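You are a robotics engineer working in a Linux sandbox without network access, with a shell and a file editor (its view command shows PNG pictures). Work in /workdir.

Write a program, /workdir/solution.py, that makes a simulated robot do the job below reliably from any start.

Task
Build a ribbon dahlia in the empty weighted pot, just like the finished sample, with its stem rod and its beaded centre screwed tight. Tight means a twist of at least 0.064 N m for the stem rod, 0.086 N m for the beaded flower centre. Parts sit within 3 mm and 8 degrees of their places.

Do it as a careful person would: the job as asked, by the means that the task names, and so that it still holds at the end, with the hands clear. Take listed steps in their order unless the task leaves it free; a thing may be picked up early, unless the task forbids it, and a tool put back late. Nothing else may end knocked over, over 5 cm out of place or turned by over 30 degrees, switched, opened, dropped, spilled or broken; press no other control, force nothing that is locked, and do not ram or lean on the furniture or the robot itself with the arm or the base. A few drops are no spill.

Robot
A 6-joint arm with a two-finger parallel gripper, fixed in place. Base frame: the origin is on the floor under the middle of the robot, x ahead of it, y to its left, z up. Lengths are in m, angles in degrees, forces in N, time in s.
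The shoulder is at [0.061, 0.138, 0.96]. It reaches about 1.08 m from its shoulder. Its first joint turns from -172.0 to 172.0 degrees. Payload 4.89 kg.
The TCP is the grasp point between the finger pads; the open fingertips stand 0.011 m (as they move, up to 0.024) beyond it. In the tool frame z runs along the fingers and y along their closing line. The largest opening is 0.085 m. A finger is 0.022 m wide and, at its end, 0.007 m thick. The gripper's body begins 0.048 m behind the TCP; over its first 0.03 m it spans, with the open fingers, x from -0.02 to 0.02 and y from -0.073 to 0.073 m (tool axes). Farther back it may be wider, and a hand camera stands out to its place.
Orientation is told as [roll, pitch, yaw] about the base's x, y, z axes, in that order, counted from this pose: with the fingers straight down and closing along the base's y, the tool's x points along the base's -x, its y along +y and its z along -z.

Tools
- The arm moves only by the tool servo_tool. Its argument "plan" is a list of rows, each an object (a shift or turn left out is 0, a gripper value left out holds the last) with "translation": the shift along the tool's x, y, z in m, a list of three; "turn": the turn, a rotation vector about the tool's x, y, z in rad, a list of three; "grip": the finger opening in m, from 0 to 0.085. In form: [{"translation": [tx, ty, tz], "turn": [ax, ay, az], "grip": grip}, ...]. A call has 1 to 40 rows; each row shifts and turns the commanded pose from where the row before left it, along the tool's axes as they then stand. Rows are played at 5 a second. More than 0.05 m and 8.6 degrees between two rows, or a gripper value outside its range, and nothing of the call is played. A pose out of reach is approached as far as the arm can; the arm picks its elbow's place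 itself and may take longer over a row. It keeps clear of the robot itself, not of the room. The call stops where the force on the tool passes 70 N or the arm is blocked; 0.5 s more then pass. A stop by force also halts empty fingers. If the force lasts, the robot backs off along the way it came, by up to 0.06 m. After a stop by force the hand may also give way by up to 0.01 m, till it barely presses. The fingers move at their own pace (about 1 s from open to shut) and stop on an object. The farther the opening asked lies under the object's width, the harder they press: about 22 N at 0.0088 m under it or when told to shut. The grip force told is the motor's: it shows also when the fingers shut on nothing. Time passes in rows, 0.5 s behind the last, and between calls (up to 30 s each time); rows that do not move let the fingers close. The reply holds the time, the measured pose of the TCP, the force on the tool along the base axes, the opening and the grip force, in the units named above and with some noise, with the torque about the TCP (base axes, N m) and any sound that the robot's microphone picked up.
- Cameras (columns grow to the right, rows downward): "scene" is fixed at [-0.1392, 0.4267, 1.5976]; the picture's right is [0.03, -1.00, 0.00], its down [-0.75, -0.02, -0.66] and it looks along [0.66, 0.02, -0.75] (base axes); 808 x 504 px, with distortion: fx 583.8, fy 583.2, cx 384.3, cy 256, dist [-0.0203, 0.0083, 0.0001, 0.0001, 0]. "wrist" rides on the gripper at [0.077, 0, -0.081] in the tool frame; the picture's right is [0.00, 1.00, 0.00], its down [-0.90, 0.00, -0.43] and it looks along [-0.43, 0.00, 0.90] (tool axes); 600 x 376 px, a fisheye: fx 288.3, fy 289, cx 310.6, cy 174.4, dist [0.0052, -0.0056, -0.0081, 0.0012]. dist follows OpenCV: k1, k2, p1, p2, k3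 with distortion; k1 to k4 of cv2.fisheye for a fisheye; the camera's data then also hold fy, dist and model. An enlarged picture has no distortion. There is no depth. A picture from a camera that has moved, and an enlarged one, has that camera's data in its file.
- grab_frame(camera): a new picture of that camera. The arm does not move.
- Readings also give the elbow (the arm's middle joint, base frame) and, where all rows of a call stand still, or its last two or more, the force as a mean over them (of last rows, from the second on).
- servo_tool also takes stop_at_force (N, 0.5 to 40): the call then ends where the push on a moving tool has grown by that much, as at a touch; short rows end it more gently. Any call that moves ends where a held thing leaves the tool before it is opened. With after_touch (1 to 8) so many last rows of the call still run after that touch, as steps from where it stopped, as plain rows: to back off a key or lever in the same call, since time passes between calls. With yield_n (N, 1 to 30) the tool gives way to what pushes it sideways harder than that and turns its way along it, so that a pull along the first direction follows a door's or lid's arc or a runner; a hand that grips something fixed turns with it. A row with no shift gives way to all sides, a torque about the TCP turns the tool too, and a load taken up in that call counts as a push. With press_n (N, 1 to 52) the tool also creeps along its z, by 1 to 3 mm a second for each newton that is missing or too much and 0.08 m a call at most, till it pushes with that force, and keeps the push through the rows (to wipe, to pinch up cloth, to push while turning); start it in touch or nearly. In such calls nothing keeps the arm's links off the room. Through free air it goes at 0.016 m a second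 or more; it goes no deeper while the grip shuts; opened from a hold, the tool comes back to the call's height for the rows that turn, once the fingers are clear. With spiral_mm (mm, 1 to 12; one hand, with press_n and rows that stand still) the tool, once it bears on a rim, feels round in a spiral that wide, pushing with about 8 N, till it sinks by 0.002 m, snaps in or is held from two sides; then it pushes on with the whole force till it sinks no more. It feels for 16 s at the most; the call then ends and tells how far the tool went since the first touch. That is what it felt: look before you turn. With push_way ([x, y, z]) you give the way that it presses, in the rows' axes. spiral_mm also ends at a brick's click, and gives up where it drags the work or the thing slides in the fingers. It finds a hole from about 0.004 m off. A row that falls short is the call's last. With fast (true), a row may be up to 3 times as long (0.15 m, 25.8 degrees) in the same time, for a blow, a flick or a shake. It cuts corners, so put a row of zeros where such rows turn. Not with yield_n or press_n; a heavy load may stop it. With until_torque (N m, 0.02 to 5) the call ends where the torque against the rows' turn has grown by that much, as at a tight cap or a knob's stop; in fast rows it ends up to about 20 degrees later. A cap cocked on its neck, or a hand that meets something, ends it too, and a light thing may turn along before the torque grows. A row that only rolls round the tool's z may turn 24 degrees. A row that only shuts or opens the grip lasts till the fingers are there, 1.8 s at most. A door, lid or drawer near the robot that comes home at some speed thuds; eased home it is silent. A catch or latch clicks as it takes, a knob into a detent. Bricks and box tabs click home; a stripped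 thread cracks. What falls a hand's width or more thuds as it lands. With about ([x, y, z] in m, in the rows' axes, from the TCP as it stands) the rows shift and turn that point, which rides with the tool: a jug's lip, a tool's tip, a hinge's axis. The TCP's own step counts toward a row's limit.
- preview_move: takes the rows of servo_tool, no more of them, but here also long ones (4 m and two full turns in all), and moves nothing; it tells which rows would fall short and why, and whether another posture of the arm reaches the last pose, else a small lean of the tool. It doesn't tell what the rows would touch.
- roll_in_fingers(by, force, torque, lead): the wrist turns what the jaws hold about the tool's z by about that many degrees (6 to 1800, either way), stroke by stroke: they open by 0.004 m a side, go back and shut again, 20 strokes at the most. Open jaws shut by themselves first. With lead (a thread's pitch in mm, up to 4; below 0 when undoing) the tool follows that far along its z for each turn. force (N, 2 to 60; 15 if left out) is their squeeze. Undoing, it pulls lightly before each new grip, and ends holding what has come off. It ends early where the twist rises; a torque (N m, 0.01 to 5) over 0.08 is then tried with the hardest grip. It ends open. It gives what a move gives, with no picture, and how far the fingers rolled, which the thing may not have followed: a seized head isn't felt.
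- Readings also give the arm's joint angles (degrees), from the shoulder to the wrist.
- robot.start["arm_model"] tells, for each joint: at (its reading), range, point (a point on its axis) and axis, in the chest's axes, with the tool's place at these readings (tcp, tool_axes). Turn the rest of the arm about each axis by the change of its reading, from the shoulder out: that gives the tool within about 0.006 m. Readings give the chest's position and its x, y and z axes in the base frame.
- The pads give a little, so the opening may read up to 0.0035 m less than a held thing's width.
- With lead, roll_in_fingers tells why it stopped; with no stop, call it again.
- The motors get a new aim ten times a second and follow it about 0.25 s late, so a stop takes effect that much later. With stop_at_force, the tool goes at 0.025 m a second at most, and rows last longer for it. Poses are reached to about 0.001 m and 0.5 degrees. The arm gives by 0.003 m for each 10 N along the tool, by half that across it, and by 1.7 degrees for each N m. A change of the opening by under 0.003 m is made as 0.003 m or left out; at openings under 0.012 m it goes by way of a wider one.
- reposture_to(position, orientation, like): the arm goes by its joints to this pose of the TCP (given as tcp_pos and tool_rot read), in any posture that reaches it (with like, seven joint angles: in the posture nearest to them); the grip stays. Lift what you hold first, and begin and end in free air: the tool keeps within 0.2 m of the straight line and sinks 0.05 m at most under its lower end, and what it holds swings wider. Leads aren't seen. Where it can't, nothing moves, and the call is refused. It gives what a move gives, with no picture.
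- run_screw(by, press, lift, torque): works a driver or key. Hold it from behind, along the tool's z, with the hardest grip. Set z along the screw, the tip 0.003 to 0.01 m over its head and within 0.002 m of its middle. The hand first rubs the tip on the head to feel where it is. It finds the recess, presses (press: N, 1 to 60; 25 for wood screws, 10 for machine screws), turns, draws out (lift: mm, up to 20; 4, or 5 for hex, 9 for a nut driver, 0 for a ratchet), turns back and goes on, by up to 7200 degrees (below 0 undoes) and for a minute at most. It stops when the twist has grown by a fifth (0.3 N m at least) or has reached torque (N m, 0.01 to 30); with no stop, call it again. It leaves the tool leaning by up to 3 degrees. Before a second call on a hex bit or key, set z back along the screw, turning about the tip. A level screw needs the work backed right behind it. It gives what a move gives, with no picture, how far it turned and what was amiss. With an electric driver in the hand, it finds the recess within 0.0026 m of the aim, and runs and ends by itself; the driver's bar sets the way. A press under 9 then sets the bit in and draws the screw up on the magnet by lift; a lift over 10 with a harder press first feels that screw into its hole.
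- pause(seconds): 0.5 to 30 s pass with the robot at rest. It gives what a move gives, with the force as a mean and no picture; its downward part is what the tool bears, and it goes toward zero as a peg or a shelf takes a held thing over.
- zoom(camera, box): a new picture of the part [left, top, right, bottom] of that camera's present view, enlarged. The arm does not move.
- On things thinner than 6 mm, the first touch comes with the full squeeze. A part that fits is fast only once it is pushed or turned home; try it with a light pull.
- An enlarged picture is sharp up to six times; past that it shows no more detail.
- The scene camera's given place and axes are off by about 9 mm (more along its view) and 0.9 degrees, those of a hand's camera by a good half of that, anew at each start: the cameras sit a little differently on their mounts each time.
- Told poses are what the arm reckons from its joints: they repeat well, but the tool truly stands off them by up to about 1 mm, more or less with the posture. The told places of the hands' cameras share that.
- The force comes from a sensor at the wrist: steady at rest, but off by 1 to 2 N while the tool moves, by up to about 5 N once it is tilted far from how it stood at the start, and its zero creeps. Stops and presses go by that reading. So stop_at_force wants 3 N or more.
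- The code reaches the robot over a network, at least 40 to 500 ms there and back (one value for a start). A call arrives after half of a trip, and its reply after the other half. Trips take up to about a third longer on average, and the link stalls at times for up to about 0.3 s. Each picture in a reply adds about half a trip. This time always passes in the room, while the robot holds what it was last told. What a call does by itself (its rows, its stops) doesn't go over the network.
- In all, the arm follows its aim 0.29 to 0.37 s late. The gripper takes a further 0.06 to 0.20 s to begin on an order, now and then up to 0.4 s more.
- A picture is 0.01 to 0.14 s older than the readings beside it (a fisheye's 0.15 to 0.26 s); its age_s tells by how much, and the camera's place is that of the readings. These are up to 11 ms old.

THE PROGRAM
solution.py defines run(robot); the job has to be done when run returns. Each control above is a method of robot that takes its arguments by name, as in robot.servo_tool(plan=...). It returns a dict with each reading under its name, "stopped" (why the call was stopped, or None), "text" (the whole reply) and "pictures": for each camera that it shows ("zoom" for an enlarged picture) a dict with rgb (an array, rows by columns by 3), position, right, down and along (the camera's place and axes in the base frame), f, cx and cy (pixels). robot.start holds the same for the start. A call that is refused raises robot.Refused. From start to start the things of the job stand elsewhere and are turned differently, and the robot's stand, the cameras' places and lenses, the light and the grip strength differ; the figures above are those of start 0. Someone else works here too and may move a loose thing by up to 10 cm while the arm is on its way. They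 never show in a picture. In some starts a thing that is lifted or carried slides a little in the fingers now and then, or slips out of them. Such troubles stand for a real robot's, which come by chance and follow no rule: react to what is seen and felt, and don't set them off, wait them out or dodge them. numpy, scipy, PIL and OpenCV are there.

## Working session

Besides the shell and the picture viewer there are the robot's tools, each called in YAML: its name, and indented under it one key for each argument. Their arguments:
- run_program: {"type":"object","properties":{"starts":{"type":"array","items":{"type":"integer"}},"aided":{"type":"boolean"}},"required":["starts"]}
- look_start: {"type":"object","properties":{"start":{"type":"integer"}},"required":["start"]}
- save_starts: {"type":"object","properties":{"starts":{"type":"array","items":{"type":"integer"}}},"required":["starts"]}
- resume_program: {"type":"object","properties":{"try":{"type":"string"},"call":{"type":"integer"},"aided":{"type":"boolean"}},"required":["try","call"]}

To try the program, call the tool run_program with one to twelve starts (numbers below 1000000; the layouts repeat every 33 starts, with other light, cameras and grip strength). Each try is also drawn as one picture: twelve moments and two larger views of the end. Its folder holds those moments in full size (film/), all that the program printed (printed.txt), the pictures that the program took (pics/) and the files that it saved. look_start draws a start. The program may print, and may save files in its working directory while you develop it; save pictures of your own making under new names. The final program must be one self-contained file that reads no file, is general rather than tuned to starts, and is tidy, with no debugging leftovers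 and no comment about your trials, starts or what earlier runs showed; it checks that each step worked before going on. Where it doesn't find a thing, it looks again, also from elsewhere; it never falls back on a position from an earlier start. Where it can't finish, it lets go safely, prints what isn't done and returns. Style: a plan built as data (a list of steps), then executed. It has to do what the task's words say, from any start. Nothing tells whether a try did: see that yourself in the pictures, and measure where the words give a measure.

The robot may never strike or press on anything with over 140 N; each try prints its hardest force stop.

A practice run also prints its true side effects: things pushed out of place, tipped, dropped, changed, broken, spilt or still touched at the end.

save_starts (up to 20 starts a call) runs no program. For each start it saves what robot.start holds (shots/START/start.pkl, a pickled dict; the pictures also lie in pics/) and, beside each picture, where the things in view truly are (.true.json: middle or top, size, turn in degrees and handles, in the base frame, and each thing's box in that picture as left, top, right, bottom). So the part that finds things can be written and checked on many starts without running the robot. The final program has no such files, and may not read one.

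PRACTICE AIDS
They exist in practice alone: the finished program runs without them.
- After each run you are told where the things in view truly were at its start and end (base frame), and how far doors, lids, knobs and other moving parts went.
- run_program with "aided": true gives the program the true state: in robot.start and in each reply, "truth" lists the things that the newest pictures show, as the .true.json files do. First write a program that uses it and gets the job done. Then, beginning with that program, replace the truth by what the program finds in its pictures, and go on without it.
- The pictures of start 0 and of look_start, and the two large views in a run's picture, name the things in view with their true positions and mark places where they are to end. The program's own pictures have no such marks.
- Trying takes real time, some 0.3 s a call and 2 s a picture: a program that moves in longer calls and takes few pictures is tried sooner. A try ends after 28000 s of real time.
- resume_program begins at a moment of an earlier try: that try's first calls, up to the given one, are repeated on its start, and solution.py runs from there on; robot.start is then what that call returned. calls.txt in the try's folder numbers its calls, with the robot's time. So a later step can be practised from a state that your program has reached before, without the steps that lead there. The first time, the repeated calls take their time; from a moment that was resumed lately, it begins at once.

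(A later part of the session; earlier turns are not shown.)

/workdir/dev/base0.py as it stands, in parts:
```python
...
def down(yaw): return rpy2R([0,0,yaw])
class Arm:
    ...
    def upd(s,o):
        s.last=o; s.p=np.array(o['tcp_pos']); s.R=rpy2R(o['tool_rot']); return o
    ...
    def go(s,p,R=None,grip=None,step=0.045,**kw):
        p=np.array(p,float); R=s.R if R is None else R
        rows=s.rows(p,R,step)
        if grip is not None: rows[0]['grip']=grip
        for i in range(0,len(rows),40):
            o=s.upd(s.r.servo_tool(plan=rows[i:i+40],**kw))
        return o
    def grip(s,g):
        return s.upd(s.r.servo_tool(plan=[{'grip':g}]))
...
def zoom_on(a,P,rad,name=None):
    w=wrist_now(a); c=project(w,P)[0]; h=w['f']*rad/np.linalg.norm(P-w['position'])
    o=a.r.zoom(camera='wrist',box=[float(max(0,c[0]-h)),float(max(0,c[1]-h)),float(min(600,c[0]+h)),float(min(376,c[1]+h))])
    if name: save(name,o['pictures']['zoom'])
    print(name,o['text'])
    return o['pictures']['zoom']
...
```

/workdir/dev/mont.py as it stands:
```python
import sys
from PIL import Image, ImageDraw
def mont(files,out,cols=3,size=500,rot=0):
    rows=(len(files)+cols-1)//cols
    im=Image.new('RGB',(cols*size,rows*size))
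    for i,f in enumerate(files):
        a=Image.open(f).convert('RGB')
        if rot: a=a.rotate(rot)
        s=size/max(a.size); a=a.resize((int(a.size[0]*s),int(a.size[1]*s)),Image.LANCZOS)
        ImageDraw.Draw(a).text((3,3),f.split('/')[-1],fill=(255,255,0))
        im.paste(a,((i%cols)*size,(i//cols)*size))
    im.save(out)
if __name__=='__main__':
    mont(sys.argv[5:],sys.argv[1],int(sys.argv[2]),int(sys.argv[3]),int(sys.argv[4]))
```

View /workdir/view/a.png

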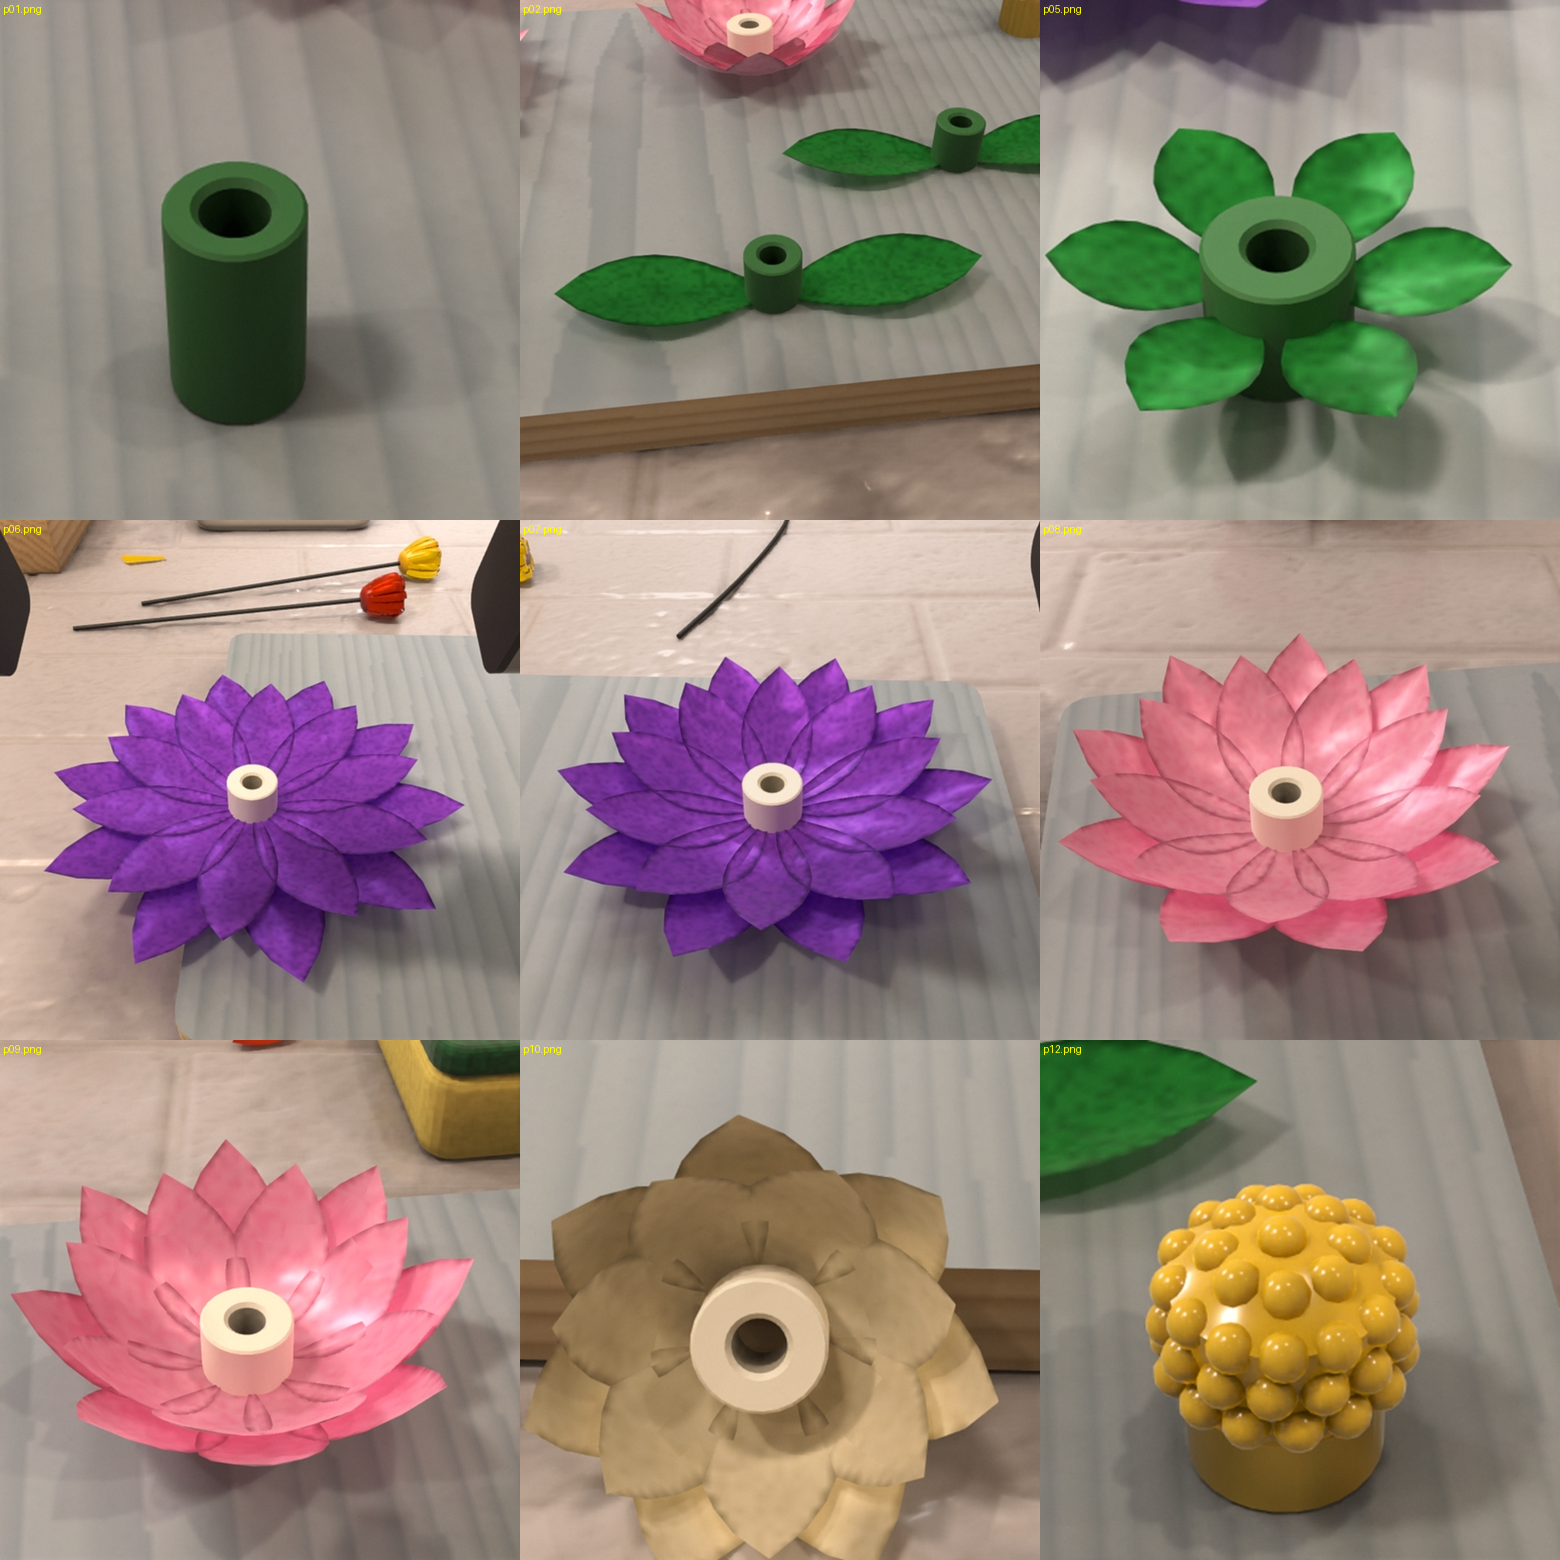

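View /workdir/view/b.png

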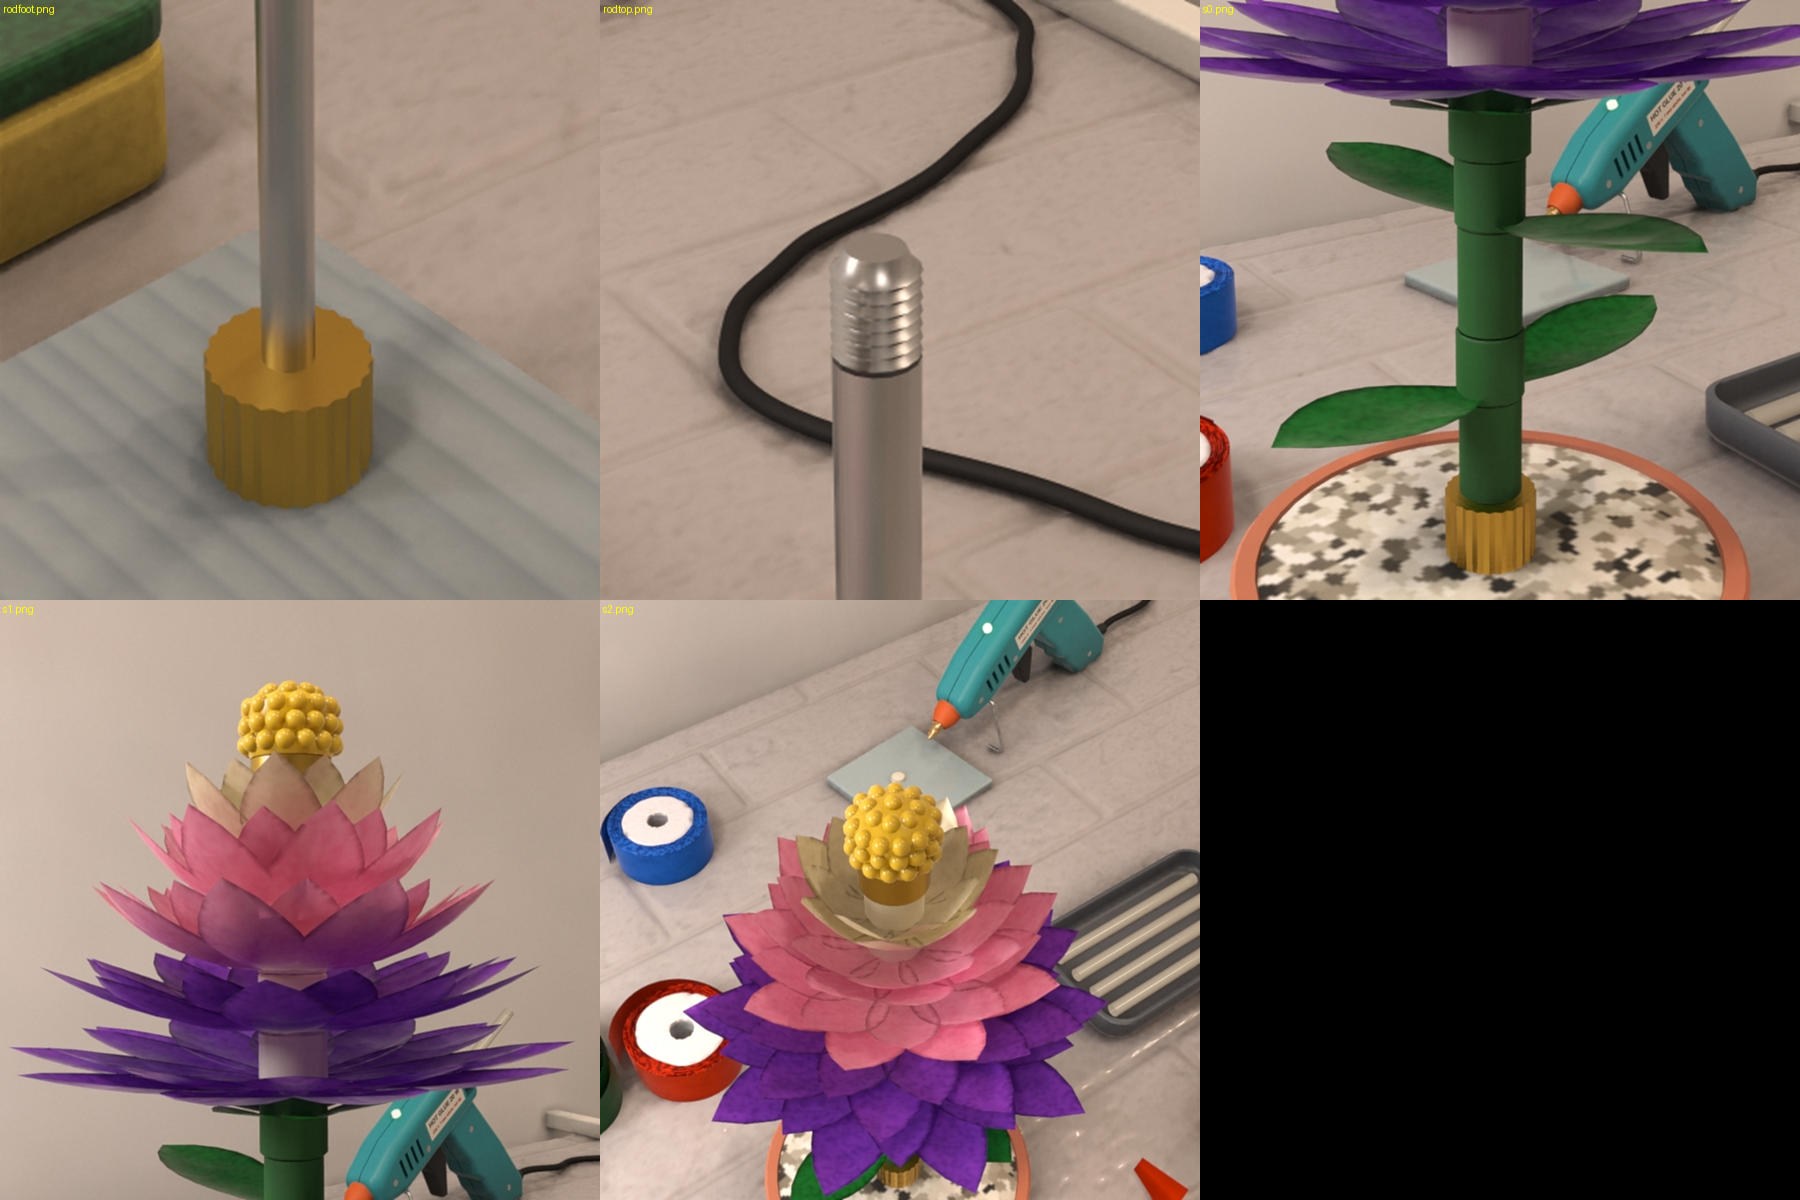

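```bash
cd /workdir; python3 -c "
import json,pickle,glob,os,numpy as np
def need(P,z):
    d=np.hypot(P[0]-0.06,P[1]); r=np.sqrt(d*d-0.133**2)
    for t in range(0,60):
        th=np.radians(t)
        if np.hypot(r-0.242*np.sin(th)-0.1*np.cos(th),z-0.96+0.242*np.cos(th)-0.1*np.sin(th))<0.812: return t
def slack(P,z):
    d=np.hypot(P[0]-0.06,P[1]); r=np.sqrt(d*d-0.133**2)
    return np.sqrt(0.812**2-(z-0.96+0.242)**2)-(r-0.1)
for s in range(33):
    d=pickle.load(open(f'shots/{s}/start.pkl','rb'))
    T={}
    for c in ['wrist','scene']:
        t=json.load(open(f'shots/{s}/pics/000_{c}.true.json'))
        for x in t['things']: T[x['name']]=x['centre']
    m=d['arm_model']; p=np.array(m['point'])
    print(s,p[0],np.round([np.linalg.norm(np.cross(p[3]-p[1],m['axis'][1])),np.linalg.norm(np.cross(p[4]-p[3],m['axis'][1])),np.linalg.norm(np.array(m['tcp'])-p[6])],3),d['tcp_pos'],'pot',[need(T['weighted pot'],z) for z in (0.97,1.0,1.04)],round(slack(T['weighted pot'],1.04),3),'rod',need(T['stem rod'],0.94),need(T['stem rod'],0.96),[ (k[:8],need(v,0.81),need(v,0.87)) for k,v in T.items() if need(v,0.87) and k not in('stem rod','weighted pot')])
print(m)
"
```

```text
0 [0.06 0.   0.  ] [0.425 0.392 0.142] [0.5445, 0.1325, 1.1123] pot [0, 0, 0] 0.138 rod 0 0 []
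1 [0.06 0.   0.  ] [0.425 0.392 0.142] [0.1499, 0.6143, 1.0858] pot [0, 1, 5] -0.02 rod 17 18 [('small pe', 0, 2)]
2 [0.06 0.   0.  ] [0.425 0.392 0.142] [0.537, 0.2022, 1.0343] pot [0, 0, 0] 0.123 rod 0 0 []
3 [0.06 0.   0.  ] [0.425 0.392 0.142] [0.3987, 0.3573, 1.1176] pot [0, 0, 0] 0.062 rod 0 0 []
4 [0.06 0.   0.  ] [0.425 0.392 0.142] [0.4995, 0.1115, 1.1207] pot [0, 0, 0] 0.003 rod 0 0 [('largest ', 5, 7)]
5 [0.06 0.   0.  ] [0.425 0.392 0.142] [0.5034, 0.1115, 1.0813] pot [3, 5, 9] -0.04 rod 13 14 [('largest ', 11, 13)]
6 [0.06 0.   0.  ] [0.425 0.392 0.142] [0.5601, 0.0145, 1.0217] pot [0, 0, 0] 0.031 rod 4 6 [('largest ', 0, 1)]
7 [0.06 0.   0.  ] [0.425 0.392 0.142] [0.5578, 0.0573, 1.1018] pot [1, 3, 6] -0.03 rod 11 12 [('largest ', 13, 15)]
8 [0.06 0.   0.  ] [0.425 0.392 0.142] [0.5599, 0.0302, 1.0592] pot [0, 0, 0] 0.03 rod 3 4 [('largest ', 0, 2)]
9 [0.06 0.   0.  ] [0.425 0.392 0.142] [0.4056, 0.294, 1.0362] pot [2, 4, 7] -0.032 rod 15 16 [('largest ', 0, 1), ('large pe', 6, 8), ('small pe', 1, 3)]
10 [0.06 0.   0.  ] [0.425 0.392 0.142] [0.5504, -0.1091, 1.1201] pot [0, 0, 0] 0.048 rod 9 11 []
11 [0.06 0.   0.  ] [0.425 0.392 0.142] [0.6326, -0.0243, 1.0331] pot [0, 0, 0] 0.065 rod 0 0 []
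12 [0.06 0.   0.  ] [0.425 0.392 0.142] [0.2481, 0.5264, 1.0743] pot [0, 0, 0] 0.059 rod 2 3 [('largest ', 2, 4)]
13 [0.06 0.   0.  ] [0.425 0.392 0.142] [0.1441, 0.5439, 1.0619] pot [0, 0, 0] 0.066 rod 0 0 []
14 [0.06 0.   0.  ] [0.425 0.392 0.142] [0.1479, 0.4476, 1.0455] pot [0, 0, 0] 0.088 rod 0 0 []
15 [0.06 0.   0.  ] [0.425 0.392 0.142] [0.0484, 0.5774, 1.067] pot [0, 0, 0] 0.013 rod 4 5 [('largest ', 7, 9)]
16 [0.06 0.   0.  ] [0.425 0.392 0.142] [0.5187, 0.3242, 1.0786] pot [0, 0, 0] 0.08 rod 0 0 []
17 [0.06 0.   0.  ] [0.425 0.392 0.142] [0.3707, 0.3548, 1.0983] pot [0, 0, 0] 0.031 rod 9 10 [('largest ', 5, 7)]
18 [0.06 0.   0.  ] [0.425 0.392 0.142] [0.5762, 0.1854, 1.0768] pot [0, 0, 0] 0.02 rod 0 0 [('largest ', 8, 10)]
19 [0.06 0.   0.  ] [0.425 0.392 0.142] [0.0791, 0.5117, 1.0251] pot [0, 0, 0] 0.03 rod 0 0 []
20 [0.06 0.   0.  ] [0.425 0.392 0.142] [0.5357, 0.2627, 1.1124] pot [0, 0, 0] 0.06 rod 0 0 []
21 [0.06 0.   0.  ] [0.425 0.392 0.142] [0.573, 0.0987, 1.0376] pot [0, 0, 0] 0.012 rod 12 14 [('largest ', 0, 2), ('small pe', 0, 2)]
22 [0.06 0.   0.  ] [0.425 0.392 0.142] [0.3174, 0.4651, 1.0997] pot [2, 4, 7] -0.034 rod 11 12 [('smallest', 10, 12)]
23 [0.06 0.   0.  ] [0.425 0.392 0.142] [0.2269, 0.5539, 1.0317] pot [0, 0, 0] 0.038 rod 0 0 []
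24 [0.06 0.   0.  ] [0.425 0.392 0.142] [0.3153, 0.3428, 1.1207] pot [0, 0, 0] 0.107 rod 3 4 []
25 [0.06 0.   0.  ] [0.425 0.392 0.142] [0.1125, 0.4197, 1.0407] pot [3, 5, 9] -0.04 rod 16 17 [('small pe', 0, 1)]
26 [0.06 0.   0.  ] [0.425 0.392 0.142] [0.1606, 0.4969, 1.0559] pot [0, 0, 0] 0.037 rod 0 0 []
27 [0.06 0.   0.  ] [0.425 0.392 0.142] [0.6309, 0.0841, 1.0243] pot [0, 0, 0] 0.075 rod 0 0 []
28 [0.06 0.   0.  ] [0.425 0.392 0.142] [0.4205, 0.3548, 1.0191] pot [0, 1, 4] -0.016 rod 7 8 [('largest ', 13, 15), ('large pe', 0, 2)]
29 [0.06 0.   0.  ] [0.425 0.392 0.142] [0.2102, 0.3873, 1.0905] pot [0, 0, 0] 0.045 rod 8 9 [('calyx', 1, 3)]
30 [0.06 0.   0.  ] [0.425 0.392 0.142] [0.5347, 0.1178, 1.0895] pot [0, 0, 0] 0.094 rod 0 0 []
31 [0.06 0.   0.  ] [0.425 0.392 0.142] [0.4552, 0.3282, 1.0317] pot [0, 0, 0] 0.114 rod 0 0 []
32 [0.06 0.   0.  ] [0.425 0.392 0.142] [0.4021, 0.2672, 1.1203] pot [0, 0, 0] 0.083 rod 0 0 []
{'at': [20.04, -10.68, 0.0, 102.94, 92.28, 90.0, 20.03], 'range': [[-170.0, 170.0], [-95.0, 112.0], [0.0, 0.0], [2.0, 164.0], [-66.0, 273.0], [-170.0, 170.0], [-175.0, 175.0]], 'point': [[0.06, 0.0, 0.0], [0.0127, 0.1296, 0.0], [0.0127, 0.1296, 0.0], [-0.0164, -0.0204, 0.4176], [0.3516, 0.1138, 0.4022], [0.3081, 0.2331, 0.4022], [0.402, 0.2674, 0.3022]], 'axis': [[0.0, 0.0, 1.0], [-0.3427, 0.9395, 0.0], [0.0, 0.0, 0.0], [-0.3427, 0.9395, 0.0], [0.3427, -0.9395, 0.0], [-0.9395, -0.3427, -0.0005], [0.0004, 0.0002, -1.0]], 'slides': [False, False, False, False, False, False, False], 'tcp': [0.4021, 0.2674, 0.1602], 'tool_axes': [[-1.0, -0.0002, -0.0004], [-0.0002, 1.0, 0.0002], [0.0004, 0.0002, -1.0]]}
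```

```bash
cd /workdir; cat >> dev/base0.py <<'EOF'
def brief(tag,o):
    extra=[l for l in o['text'].split('\n') if not l.startswith(('time','tcp_pos','tool_rot','ft_','grip_width','finger_force','joint','elbow','chest'))]
    print(tag,o['time'],o['tcp_pos'],o['tool_rot'],'F',o['ft_force'],'T',o['ft_torque'],'g',o['grip_width'],o['finger_force'],o['stopped'],extra)
def truth(a,name,P=None):
    o=a.r.grab_frame(camera='wrist')
    r=[t for t in o['truth'] if t['name']==name]
    print('   truth',r); return r
EOF
cat dev/base0.py > solution.py; cat >> solution.py <<'EOF'
def run(robot):
    a=Arm(robot)
    T={t['name']:np.array(t['centre']) for t in robot.start['truth']}
    rod=T['stem rod']; pot=T['weighted pot']
    R=down(20)
    brief('go',a.go([rod[0],rod[1],1.0],R,grip=0.03))
    for i in range(3): brief('zero',a.upd(robot.servo_tool(plan=[{}])))
    brief('pause',a.upd(robot.pause(seconds=1)))
    for i in range(3): brief('again',a.go([rod[0],rod[1],1.0],R))
    for i in range(4): brief('0.2mm',a.upd(robot.servo_tool(plan=[{'translation':[0,0.0002,0]}])))
    for i in range(2): brief('back',a.go([rod[0],rod[1],1.0],R))
    for i in range(2): brief('down',a.go([rod[0],rod[1],0.945],R))
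    zoom_on(a,a.p,0.04,'a0')
    brief('grip',a.grip(0.0))
    zoom_on(a,a.p,0.04,'a1')
    brief('up',a.go([rod[0],rod[1],1.01],R,step=0.01))
    zoom_on(a,a.p-[0,0,0.16],0.03,'a2')
    R=down(38)
    brief('over',a.go([pot[0],pot[1],1.01],R))
    for i in range(2): brief('over',a.go([pot[0],pot[1],0.992],R))
    zoom_on(a,a.p-[0,0,0.17],0.03,'a3')
    brief('in',a.go([pot[0],pot[1],0.975],R,step=0.002,stop_at_force=4))
    zoom_on(a,a.p-[0,0,0.17],0.03,'a4')
    truth(a,'stem rod')
    for i in range(8):
        o=a.upd(robot.roll_in_fingers(by=720,lead=1.0,torque=0.1)); brief('roll',o)
        truth(a,'stem rod'); truth(a,'weighted pot')
    zoom_on(a,a.p-[0,0,0.17],0.03,'a5')
EOF
```

```text
(no output)
```

run_program:
  starts: [0]
  aided: true

```text
start 0: the program ran to its end; ended at 293 s after 53 calls; force stops 0; side effects: none; picture: runs/006_start0/film.png
truly, at the start (base frame, m): weighted pot middle [0.598, 0.478, 0.786], turned -46.0 degrees; stem sleeve middle [0.611, 0.31, 0.789], turned -38.0 degrees; leaf collar middle [0.714, 0.215, 0.785], turned -38.0 degrees; stem sleeve middle [0.651, 0.279, 0.789], turned -38.0 degrees; leaf collar middle [0.791, 0.215, 0.785], turned -38.0 degrees; calyx middle [0.42, 0.52, 0.785], turned -47.0 degrees; largest petal ring middle [0.282, 0.732, 0.785], turned -124.0 degrees; large petal ring middle [0.473, 0.6, 0.787], turned -47.0 degrees; medium petal ring middle [0.691, 0.369, 0.789], turned -38.0 degrees; small petal ring middle [0.79, 0.303, 0.79], turned -38.0 degrees; smallest petal ring middle [0.334, 0.548, 0.779], turned 51.0 degrees; stem rod middle [0.879, 0.246, 0.862], turned -38.0 degrees; beaded flower centre middle [0.801, 0.148, 0.792], turned -38.0 degrees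; stem parts board middle [0.744, 0.276, 0.769], turned -38.0 degrees
truly, at the end (base frame, m): weighted pot middle [0.597, 0.462, 0.786], turned 66.0 degrees; stem sleeve middle [0.611, 0.31, 0.789], turned -38.0 degrees; leaf collar middle [0.714, 0.215, 0.785], turned -38.0 degrees; stem sleeve middle [0.651, 0.279, 0.789], turned -38.0 degrees; leaf collar middle [0.791, 0.215, 0.785], turned -38.0 degrees; calyx middle [0.42, 0.52, 0.785], turned -47.0 degrees; largest petal ring middle [0.282, 0.732, 0.785], turned -124.0 degrees; large petal ring middle [0.473, 0.6, 0.787], turned -47.0 degrees; medium petal ring middle [0.691, 0.369, 0.789], turned -38.0 degrees; small petal ring middle [0.79, 0.303, 0.79], turned -38.0 degrees; smallest petal ring middle [0.334, 0.548, 0.779], turned 51.0 degrees; stem rod middle [0.597, 0.462, 0.896], turned 112.0 degrees; beaded flower centre middle [0.801, 0.148, 0.792], turned -38.0 degrees; finished dahlia middle [0.865, 0.523, 0.884], turned -36.0 degrees; stem parts board middle [0.744, 0.276, 0.769], turned -38.0 degrees; petal board middle [0.391, 0.644, 0.769], turned -47.0 degrees
, 'yaw': -135.0, 'tilt': 0, 'foot_top_z': [0.804, 0.988]}]
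   truth [{'name': 'weighted pot', 'centre': [0.599, 0.479, 0.786], 'size': [0.106, 0.106, 0.052], 'yaw': 180.0, 'tilt': 0, 'foot_top_z': [0.76, 0.812]}]
roll 284.8 [0.5983, 0.4798, 0.9782] [0.0, -0.5, 60.1] F [0.2, 0.3, 0.5] T [-0.05, 0.02, 0.02] g 0.0 18.0 the grip shut on nothing ['mean force: [0.1, 0.17, 0.75]', 'fingers rolled: 520.0', 'strokes: 4', 'stopped: the grip shut on nothing']
   truth [{'name': 'stem rod', 'centre': [0.597, 0.462, 0.896], 'size': [0.019, 0.019, 0.184], 'yaw': 112.0, 'tilt': 0, 'foot_top_z': [0.804, 0.988]}]
   truth [{'name': 'weighted pot', 'centre': [0.597, 0.462, 0.786], 'size': [0.106, 0.106, 0.052], 'yaw': 66.0, 'tilt': 0, 'foot_top_z': [0.76, 0.812]}]
roll 287.3 [0.5983, 0.4798, 0.9782] [0.0, -0.5, 60.1] F [0.1, 0.5, 0.9] T [-0.08, 0.01, 0.01] g 0.0 17.4 the jaws are shut, and hold nothing ['mean force: [0.13, 0.14, 0.7]', 'fingers rolled: 0.0', 'strokes: 0', 'stopped: the jaws are shut, and hold nothing']
   truth [{'name': 'stem rod', 'centre': [0.597, 0.462, 0.896], 'size': [0.019, 0.019, 0.184], 'yaw': 112.0, 'tilt': 0, 'foot_top_z': [0.804, 0.988]}]
   truth [{'name': 'weighted pot', 'centre': [0.597, 0.462, 0.786], 'size': [0.106, 0.106, 0.052], 'yaw': 66.0, 'tilt': 0, 'foot_top_z': [0.76, 0.812]}]
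roll 289.9 [0.5983, 0.4798, 0.9782] [0.0, -0.5, 60.1] F [0.3, 0.1, 1.0] T [-0.03, 0.03, 0.02] g 0.0 18.4 the jaws are shut, and hold nothing ['mean force: [0.13, 0.11, 0.74]', 'fingers rolled: 0.0', 'strokes: 0', 'stopped: the jaws are shut, and hold nothing']
   truth [{'name': 'stem rod', 'centre': [0.597, 0.462, 0.896], 'size': [0.019, 0.019, 0.184], 'yaw': 112.0, 'tilt': 0, 'foot_top_z': [0.804, 0.988]}]
   truth [{'name': 'weighted pot', 'centre': [0.597, 0.462, 0.786], 'size': [0.106, 0.106, 0.052], 'yaw': 66.0, 'tilt': 0, 'foot_top_z': [0.76, 0.812]}]
roll 292.5 [0.5983, 0.4798, 0.9782] [0.0, -0.5, 60.1] F [0.1, 0.2, 0.7] T [-0.04, 0.01, 0.01] g 0.0 17.6 the jaws are shut, and hold nothing ['mean force: [0.11, 0.14, 0.74]', 'fingers rolled: 0.0', 'strokes: 0', 'stopped: the jaws are shut, and hold nothing']
   truth [{'name': 'stem rod', 'centre': [0.597, 0.462, 0.896], 'size': [0.019, 0.019, 0.184], 'yaw': 112.0, 'tilt': 0, 'foot_top_z': [0.804, 0.988]}]
   truth [{'name': 'weighted pot', 'centre': [0.597, 0.462, 0.786], 'size': [0.106, 0.106, 0.052], 'yaw': 66.0, 'tilt': 0, 'foot_top_z': [0.76, 0.812]}]
a5 7.76 times; it has an f, cx and cy of its own
```

```bash
cd /workdir/runs/006_start0; cut -c1-330 printed.txt | sed "s/'size': [^]]*], //" | head -56; python3 ../../dev/mont.py ../../view/a.png 3 500 180 a?.png
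```

```text
go 2.6 [0.8787, 0.2457, 1.0003] [0.1, 0.2, 19.9] F [0.0, 0.2, -0.2] T [-0.04, 0.0, 0.01] g 0.0297 0.1 None []
zero 3.6 [0.8789, 0.2453, 1.0] [0.1, 0.1, 19.9] F [0.0, 0.1, 0.1] T [-0.01, 0.0, 0.01] g 0.0297 0.1 None ['mean force: [-0.15, 0.17, 0.05]']
zero 4.5 [0.8788, 0.2454, 1.0] [0.1, 0.1, 19.9] F [0.0, -0.1, -0.3] T [0.02, 0.0, 0.01] g 0.0297 0.2 None ['mean force: [-0.16, 0.18, 0.08]']
zero 5.5 [0.8788, 0.2453, 1.0] [0.1, 0.1, 19.9] F [0.0, 0.0, 0.3] T [0.01, 0.0, 0.01] g 0.0297 0.1 None ['mean force: [-0.15, 0.19, 0.07]']
pause 7.1 [0.8788, 0.2454, 1.0] [0.1, 0.1, 19.9] F [-0.1, 0.2, -0.1] T [-0.03, -0.01, 0.01] g 0.0297 0.0 None ['mean force: [-0.19, 0.18, 0.11]']
again 8.1 [0.8797, 0.2465, 0.9998] [0.1, 0.1, 19.9] F [-0.7, 0.0, 0.0] T [0.0, -0.09, 0.02] g 0.0297 0.0 None []
again 9.0 [0.8786, 0.2456, 1.0008] [-0.1, -0.4, 19.9] F [0.1, 0.0, 0.5] T [-0.01, 0.01, 0.01] g 0.0297 0.2 None []
again 10.0 [0.8787, 0.2459, 0.9993] [0.1, 0.1, 20.4] F [-0.2, 0.3, 0.5] T [-0.06, -0.04, 0.03] g 0.0297 0.0 None []
0.2mm 11.0 [0.8787, 0.2459, 0.9993] [0.1, 0.1, 20.4] F [-0.1, 0.2, 0.5] T [-0.03, -0.01, 0.02] g 0.0297 0.1 None []
0.2mm 11.9 [0.879, 0.2465, 0.9994] [0.1, 0.1, 20.4] F [-0.2, -0.2, 0.4] T [0.03, -0.03, 0.03] g 0.0297 0.1 None []
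0.2mm 12.9 [0.8791, 0.2462, 0.9996] [0.1, 0.1, 20.4] F [0.0, 0.1, 0.5] T [-0.01, 0.0, 0.02] g 0.0297 0.0 None []
0.2mm 13.9 [0.8791, 0.2462, 0.9995] [0.1, 0.1, 20.4] F [0.0, -0.2, 0.0] T [0.03, 0.0, 0.02] g 0.0297 0.0 None []
back 14.9 [0.8791, 0.2462, 0.9995] [0.1, 0.1, 19.9] F [0.2, 0.3, 0.3] T [-0.03, 0.02, 0.02] g 0.0297 0.0 None []
back 15.8 [0.879, 0.2464, 1.0007] [0.1, 0.1, 19.9] F [-0.1, 0.3, -0.1] T [-0.03, -0.01, 0.03] g 0.0297 0.0 None []
down 17.0 [0.8792, 0.2453, 0.9451] [-0.5, -0.1, 19.9] F [-0.1, 0.1, 0.3] T [-0.01, 0.0, 0.04] g 0.0297 0.0 None []
down 18.0 [0.879, 0.2468, 0.9452] [0.1, 0.1, 19.9] F [0.2, -0.1, 0.1] T [0.01, 0.02, 0.02] g 0.0297 0.0 None []
a0 2.35 times; it has an f, cx and cy of its own
grip 19.7 [0.879, 0.2467, 0.9452] [0.1, 0.1, 19.9] F [0.0, -0.2, 0.3] T [-0.01, 0.01, 0.02] g 0.0059 21.1 None ['mean force: [0.09, -0.12, 0.25]']
a1 2.35 times; it has an f, cx and cy of its own
up 22.1 [0.8787, 0.246, 1.0095] [0.1, 0.0, 20.4] F [0.0, -0.2, -0.5] T [0.05, -0.01, 0.0] g 0.0059 20.8 None []
a2 7.76 times; it has an f, cx and cy of its own
over 24.9 [0.5985, 0.4783, 1.0098] [-0.2, -0.1, 37.6] F [-0.1, 0.3, -0.2] T [-0.02, -0.01, 0.02] g 0.0059 20.8 None []
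over 25.8 [0.5983, 0.4784, 0.9917] [-0.2, -0.1, 38.1] F [-0.1, -0.1, -0.4] T [0.02, 0.0, 0.02] g 0.0059 20.8 None []
over 26.8 [0.5982, 0.4782, 0.9927] [0.5, 0.0, 38.1] F [0.0, -0.2, -0.5] T [0.02, 0.03, 0.02] g 0.0059 20.3 None []
a3 7.76 times; it has an f, cx and cy of its own
in 28.9 [0.5981, 0.4786, 0.9851] [0.1, 0.2, 38.1] F [-0.1, 1.0, 0.6] T [-0.02, -0.05, 0.03] g 0.0059 20.9 stopped in row 7: the force on the tool changed by as much as was asked; the commanded pose now lies on the row's line, as far along as the tool got ["stopped in row 7: the force on the tool changed by as much as was asked; 
a4 7.76 times; it has an f, cx and cy of its own
   truth [{'name': 'stem rod', 'centre': [0.598, 0.478, 0.902], 'yaw': -21.0, 'tilt': 0, 'foot_top_z': [0.81, 0.994]}]
roll 80.2 [0.5978, 0.4787, 0.9824] [-0.1, 0.2, 38.4] F [0.0, 0.5, 0.2] T [-0.04, 0.02, 0.01] g 0.0129 0.0 None ['mean force: [0.01, 0.15, 0.33]', 'fingers rolled: 720.0', 'strokes: 6']
   truth [{'name': 'stem rod', 'centre': [0.598, 0.478, 0.9], 'yaw': -20.0, 'tilt': 0, 'foot_top_z': [0.808, 0.992]}]
   truth [{'name': 'weighted pot', 'centre': [0.598, 0.478, 0.786], 'yaw': -47.0, 'tilt': 0, 'foot_top_z': [0.76, 0.812]}]
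roll 131.0 [0.5975, 0.4781, 0.9802] [-0.2, 0.1, 38.9] F [0.1, 0.0, 0.7] T [-0.01, 0.03, 0.0] g 0.0129 0.1 None ['mean force: [0.0, 0.2, 0.65]', 'fingers rolled: 720.0', 'strokes: 6']
   truth [{'name': 'stem rod', 'centre': [0.598, 0.478, 0.898], 'yaw': -18.0, 'tilt': 0, 'foot_top_z': [0.806, 0.99]}]
   truth [{'name': 'weighted pot', 'centre': [0.598, 0.478, 0.786], 'yaw': -47.0, 'tilt': 0, 'foot_top_z': [0.76, 0.812]}]
roll 182.8 [0.598, 0.4791, 0.9782] [-0.6, -0.8, 39.3] F [-0.1, 1.0, 0.8] T [-0.13, -0.02, 0.01] g 0.0129 0.1 None ['mean force: [0.22, 0.76, 0.79]', 'fingers rolled: 720.0', 'strokes: 6']
   truth [{'name': 'stem rod', 'centre': [0.598, 0.478, 0.896], 'yaw': 0.0, 'tilt': 0, 'foot_top_z': [0.804, 0.988]}]
   truth [{'name': 'weighted pot', 'centre': [0.598, 0.478, 0.786], 'yaw': -47.0, 'tilt': 0, 'foot_top_z': [0.76, 0.812]}]
roll 238.0 [0.5982, 0.4774, 0.9789] [-0.1, -0.5, 39.8] F [0.0, 0.7, 0.6] T [-0.1, 0.0, 0.0] g 0.0129 0.0 None ['mean force: [-0.06, 0.62, 0.63]', 'fingers rolled: 720.0', 'strokes: 6']
   truth [{'name': 'stem rod', 'centre': [0.599, 0.479, 0.896], 'yaw': -135.0, 'tilt': 0, 'foot_top_z': [0.804, 0.988]}]
   truth [{'name': 'weighted pot', 'centre': [0.599, 0.479, 0.786], 'yaw': 180.0, 'tilt': 0, 'foot_top_z': [0.76, 0.812]}]
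roll 284.8 [0.5983, 0.4798, 0.9782] [0.0, -0.5, 60.1] F [0.2, 0.3, 0.5] T [-0.05, 0.02, 0.02] g 0.0 18.0 the grip shut on nothing ['mean force: [0.1, 0.17, 0.75]', 'fingers rolled: 520.0', 'strokes: 4', 'stopped: the grip shut on nothing']
   truth [{'name': 'stem rod', 'centre': [0.597, 0.462, 0.896], 'yaw': 112.0, 'tilt': 0, 'foot_top_z': [0.804, 0.988]}]
   truth [{'name': 'weighted pot', 'centre': [0.597, 0.462, 0.786], 'yaw': 66.0, 'tilt': 0, 'foot_top_z': [0.76, 0.812]}]
roll 287.3 [0.5983, 0.4798, 0.9782] [0.0, -0.5, 60.1] F [0.1, 0.5, 0.9] T [-0.08, 0.01, 0.01] g 0.0 17.4 the jaws are shut, and hold nothing ['mean force: [0.13, 0.14, 0.7]', 'fingers rolled: 0.0', 'strokes: 0', 'stopped: the jaws are shut, and hold nothing']
   truth [{'name': 'stem rod', 'centre': [0.597, 0.462, 0.896], 'yaw': 112.0, 'tilt': 0, 'foot_top_z': [0.804, 0.988]}]
   truth [{'name': 'weighted pot', 'centre': [0.597, 0.462, 0.786], 'yaw': 66.0, 'tilt': 0, 'foot_top_z': [0.76, 0.812]}]
roll 289.9 [0.5983, 0.4798, 0.9782] [0.0, -0.5, 60.1] F [0.3, 0.1, 1.0] T [-0.03, 0.03, 0.02] g 0.0 18.4 the jaws are shut, and hold nothing ['mean force: [0.13, 0.11, 0.74]', 'fingers rolled: 0.0', 'strokes: 0', 'stopped: the jaws are shut, and hold nothing']
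   truth [{'name': 'stem rod', 'centre': [0.597, 0.462, 0.896], 'yaw': 112.0, 'tilt': 0, 'foot_top_z': [0.804, 0.988]}]
   truth [{'name': 'weighted pot', 'centre': [0.597, 0.462, 0.786], 'yaw': 66.0, 'tilt': 0, 'foot_top_z': [0.76, 0.812]}]
roll 292.5 [0.5983, 0.4798, 0.9782] [0.0, -0.5, 60.1] F [0.1, 0.2, 0.7] T [-0.04, 0.01, 0.01] g 0.0 17.6 the jaws are shut, and hold nothing ['mean force: [0.11, 0.14, 0.74]', 'fingers rolled: 0.0', 'strokes: 0', 'stopped: the jaws are shut, and hold nothing']
   truth [{'name': 'stem rod', 'centre': [0.597, 0.462, 0.896], 'yaw': 112.0, 'tilt': 0, 'foot_top_z': [0.804, 0.988]}]
   truth [{'name': 'weighted pot', 'centre': [0.597, 0.462, 0.786], 'yaw': 66.0, 'tilt': 0, 'foot_top_z': [0.76, 0.812]}]
a5 7.76 times; it has an f, cx and cy of its own
```

View /workdir/view/a.png

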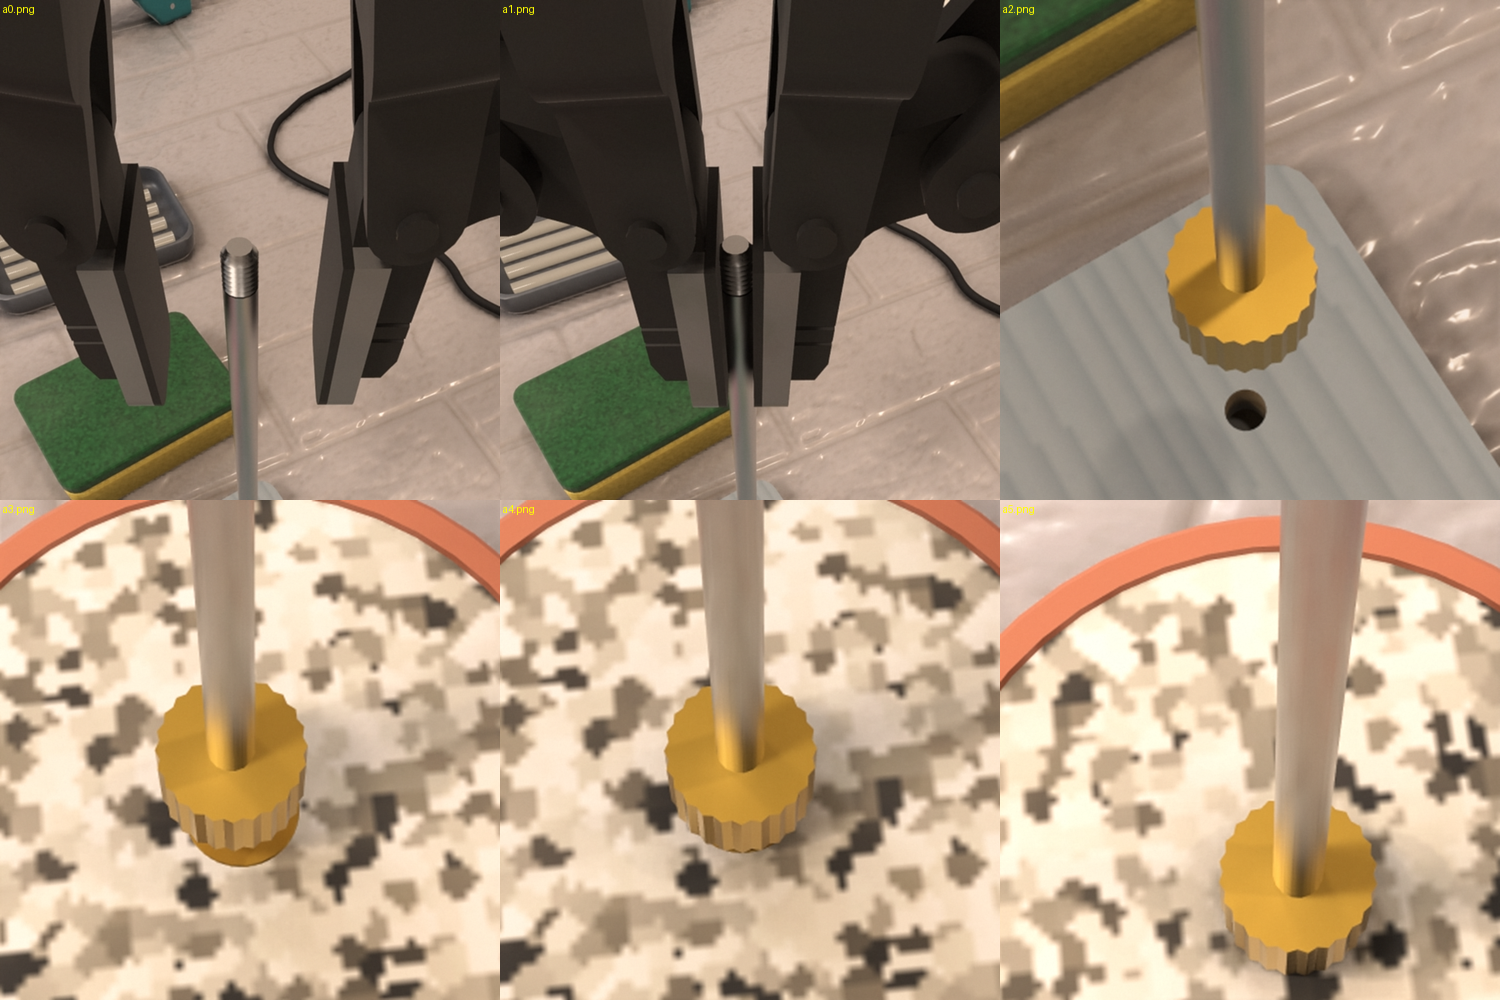

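```bash
cd /workdir; cat dev/base0.py > solution.py; cat >> solution.py <<'EOF'
def run(robot):
    a=Arm(robot)
    cp=a.p.copy(); cR=a.R.copy()
    def mv(tag,p,R,step=0.045,extra=0,**kw):
        nonlocal cp,cR
        rows=a.rows(np.array(p),R,step,p0=cp,R0_=cR)+[{}]*extra
        o=a.upd(robot.servo_tool(plan=rows,**kw)); cp=np.array(p); cR=R
        e=(a.p-cp)*1000; er=np.degrees(Rot.from_matrix(a.R@cR.T).as_rotvec())
        print(tag,'%.1f'%o['time'],np.round(cp*1000,1),'err',np.round(e,1),np.round(er,2),o['joint angles'],o['ft_force'],o['ft_torque'],o['stopped'])
    R=down(38); P=np.array([0.6,0.48,1.0])
    mv('go',P,R)
    for ax in range(3):
        for i in range(8):
            P=P+np.eye(3)[ax]*0.0003; mv('ax%d'%ax,P,R)
        for i in range(6):
            P=P-np.eye(3)[ax]*0.0003; mv('-ax%d'%ax,P,R)
    for i in range(8):
        R=Rot.from_euler('x',0.15,degrees=True).as_matrix()@R; mv('rx',P,R)
    rng=np.random.default_rng(0)
    for i in range(10):
        Q=P+rng.normal(size=3)*0.03; mv('away',Q,down(38+rng.normal()*20)); mv('back',P,down(38),extra=i%2*3)
EOF
```

```text
(no output)
```

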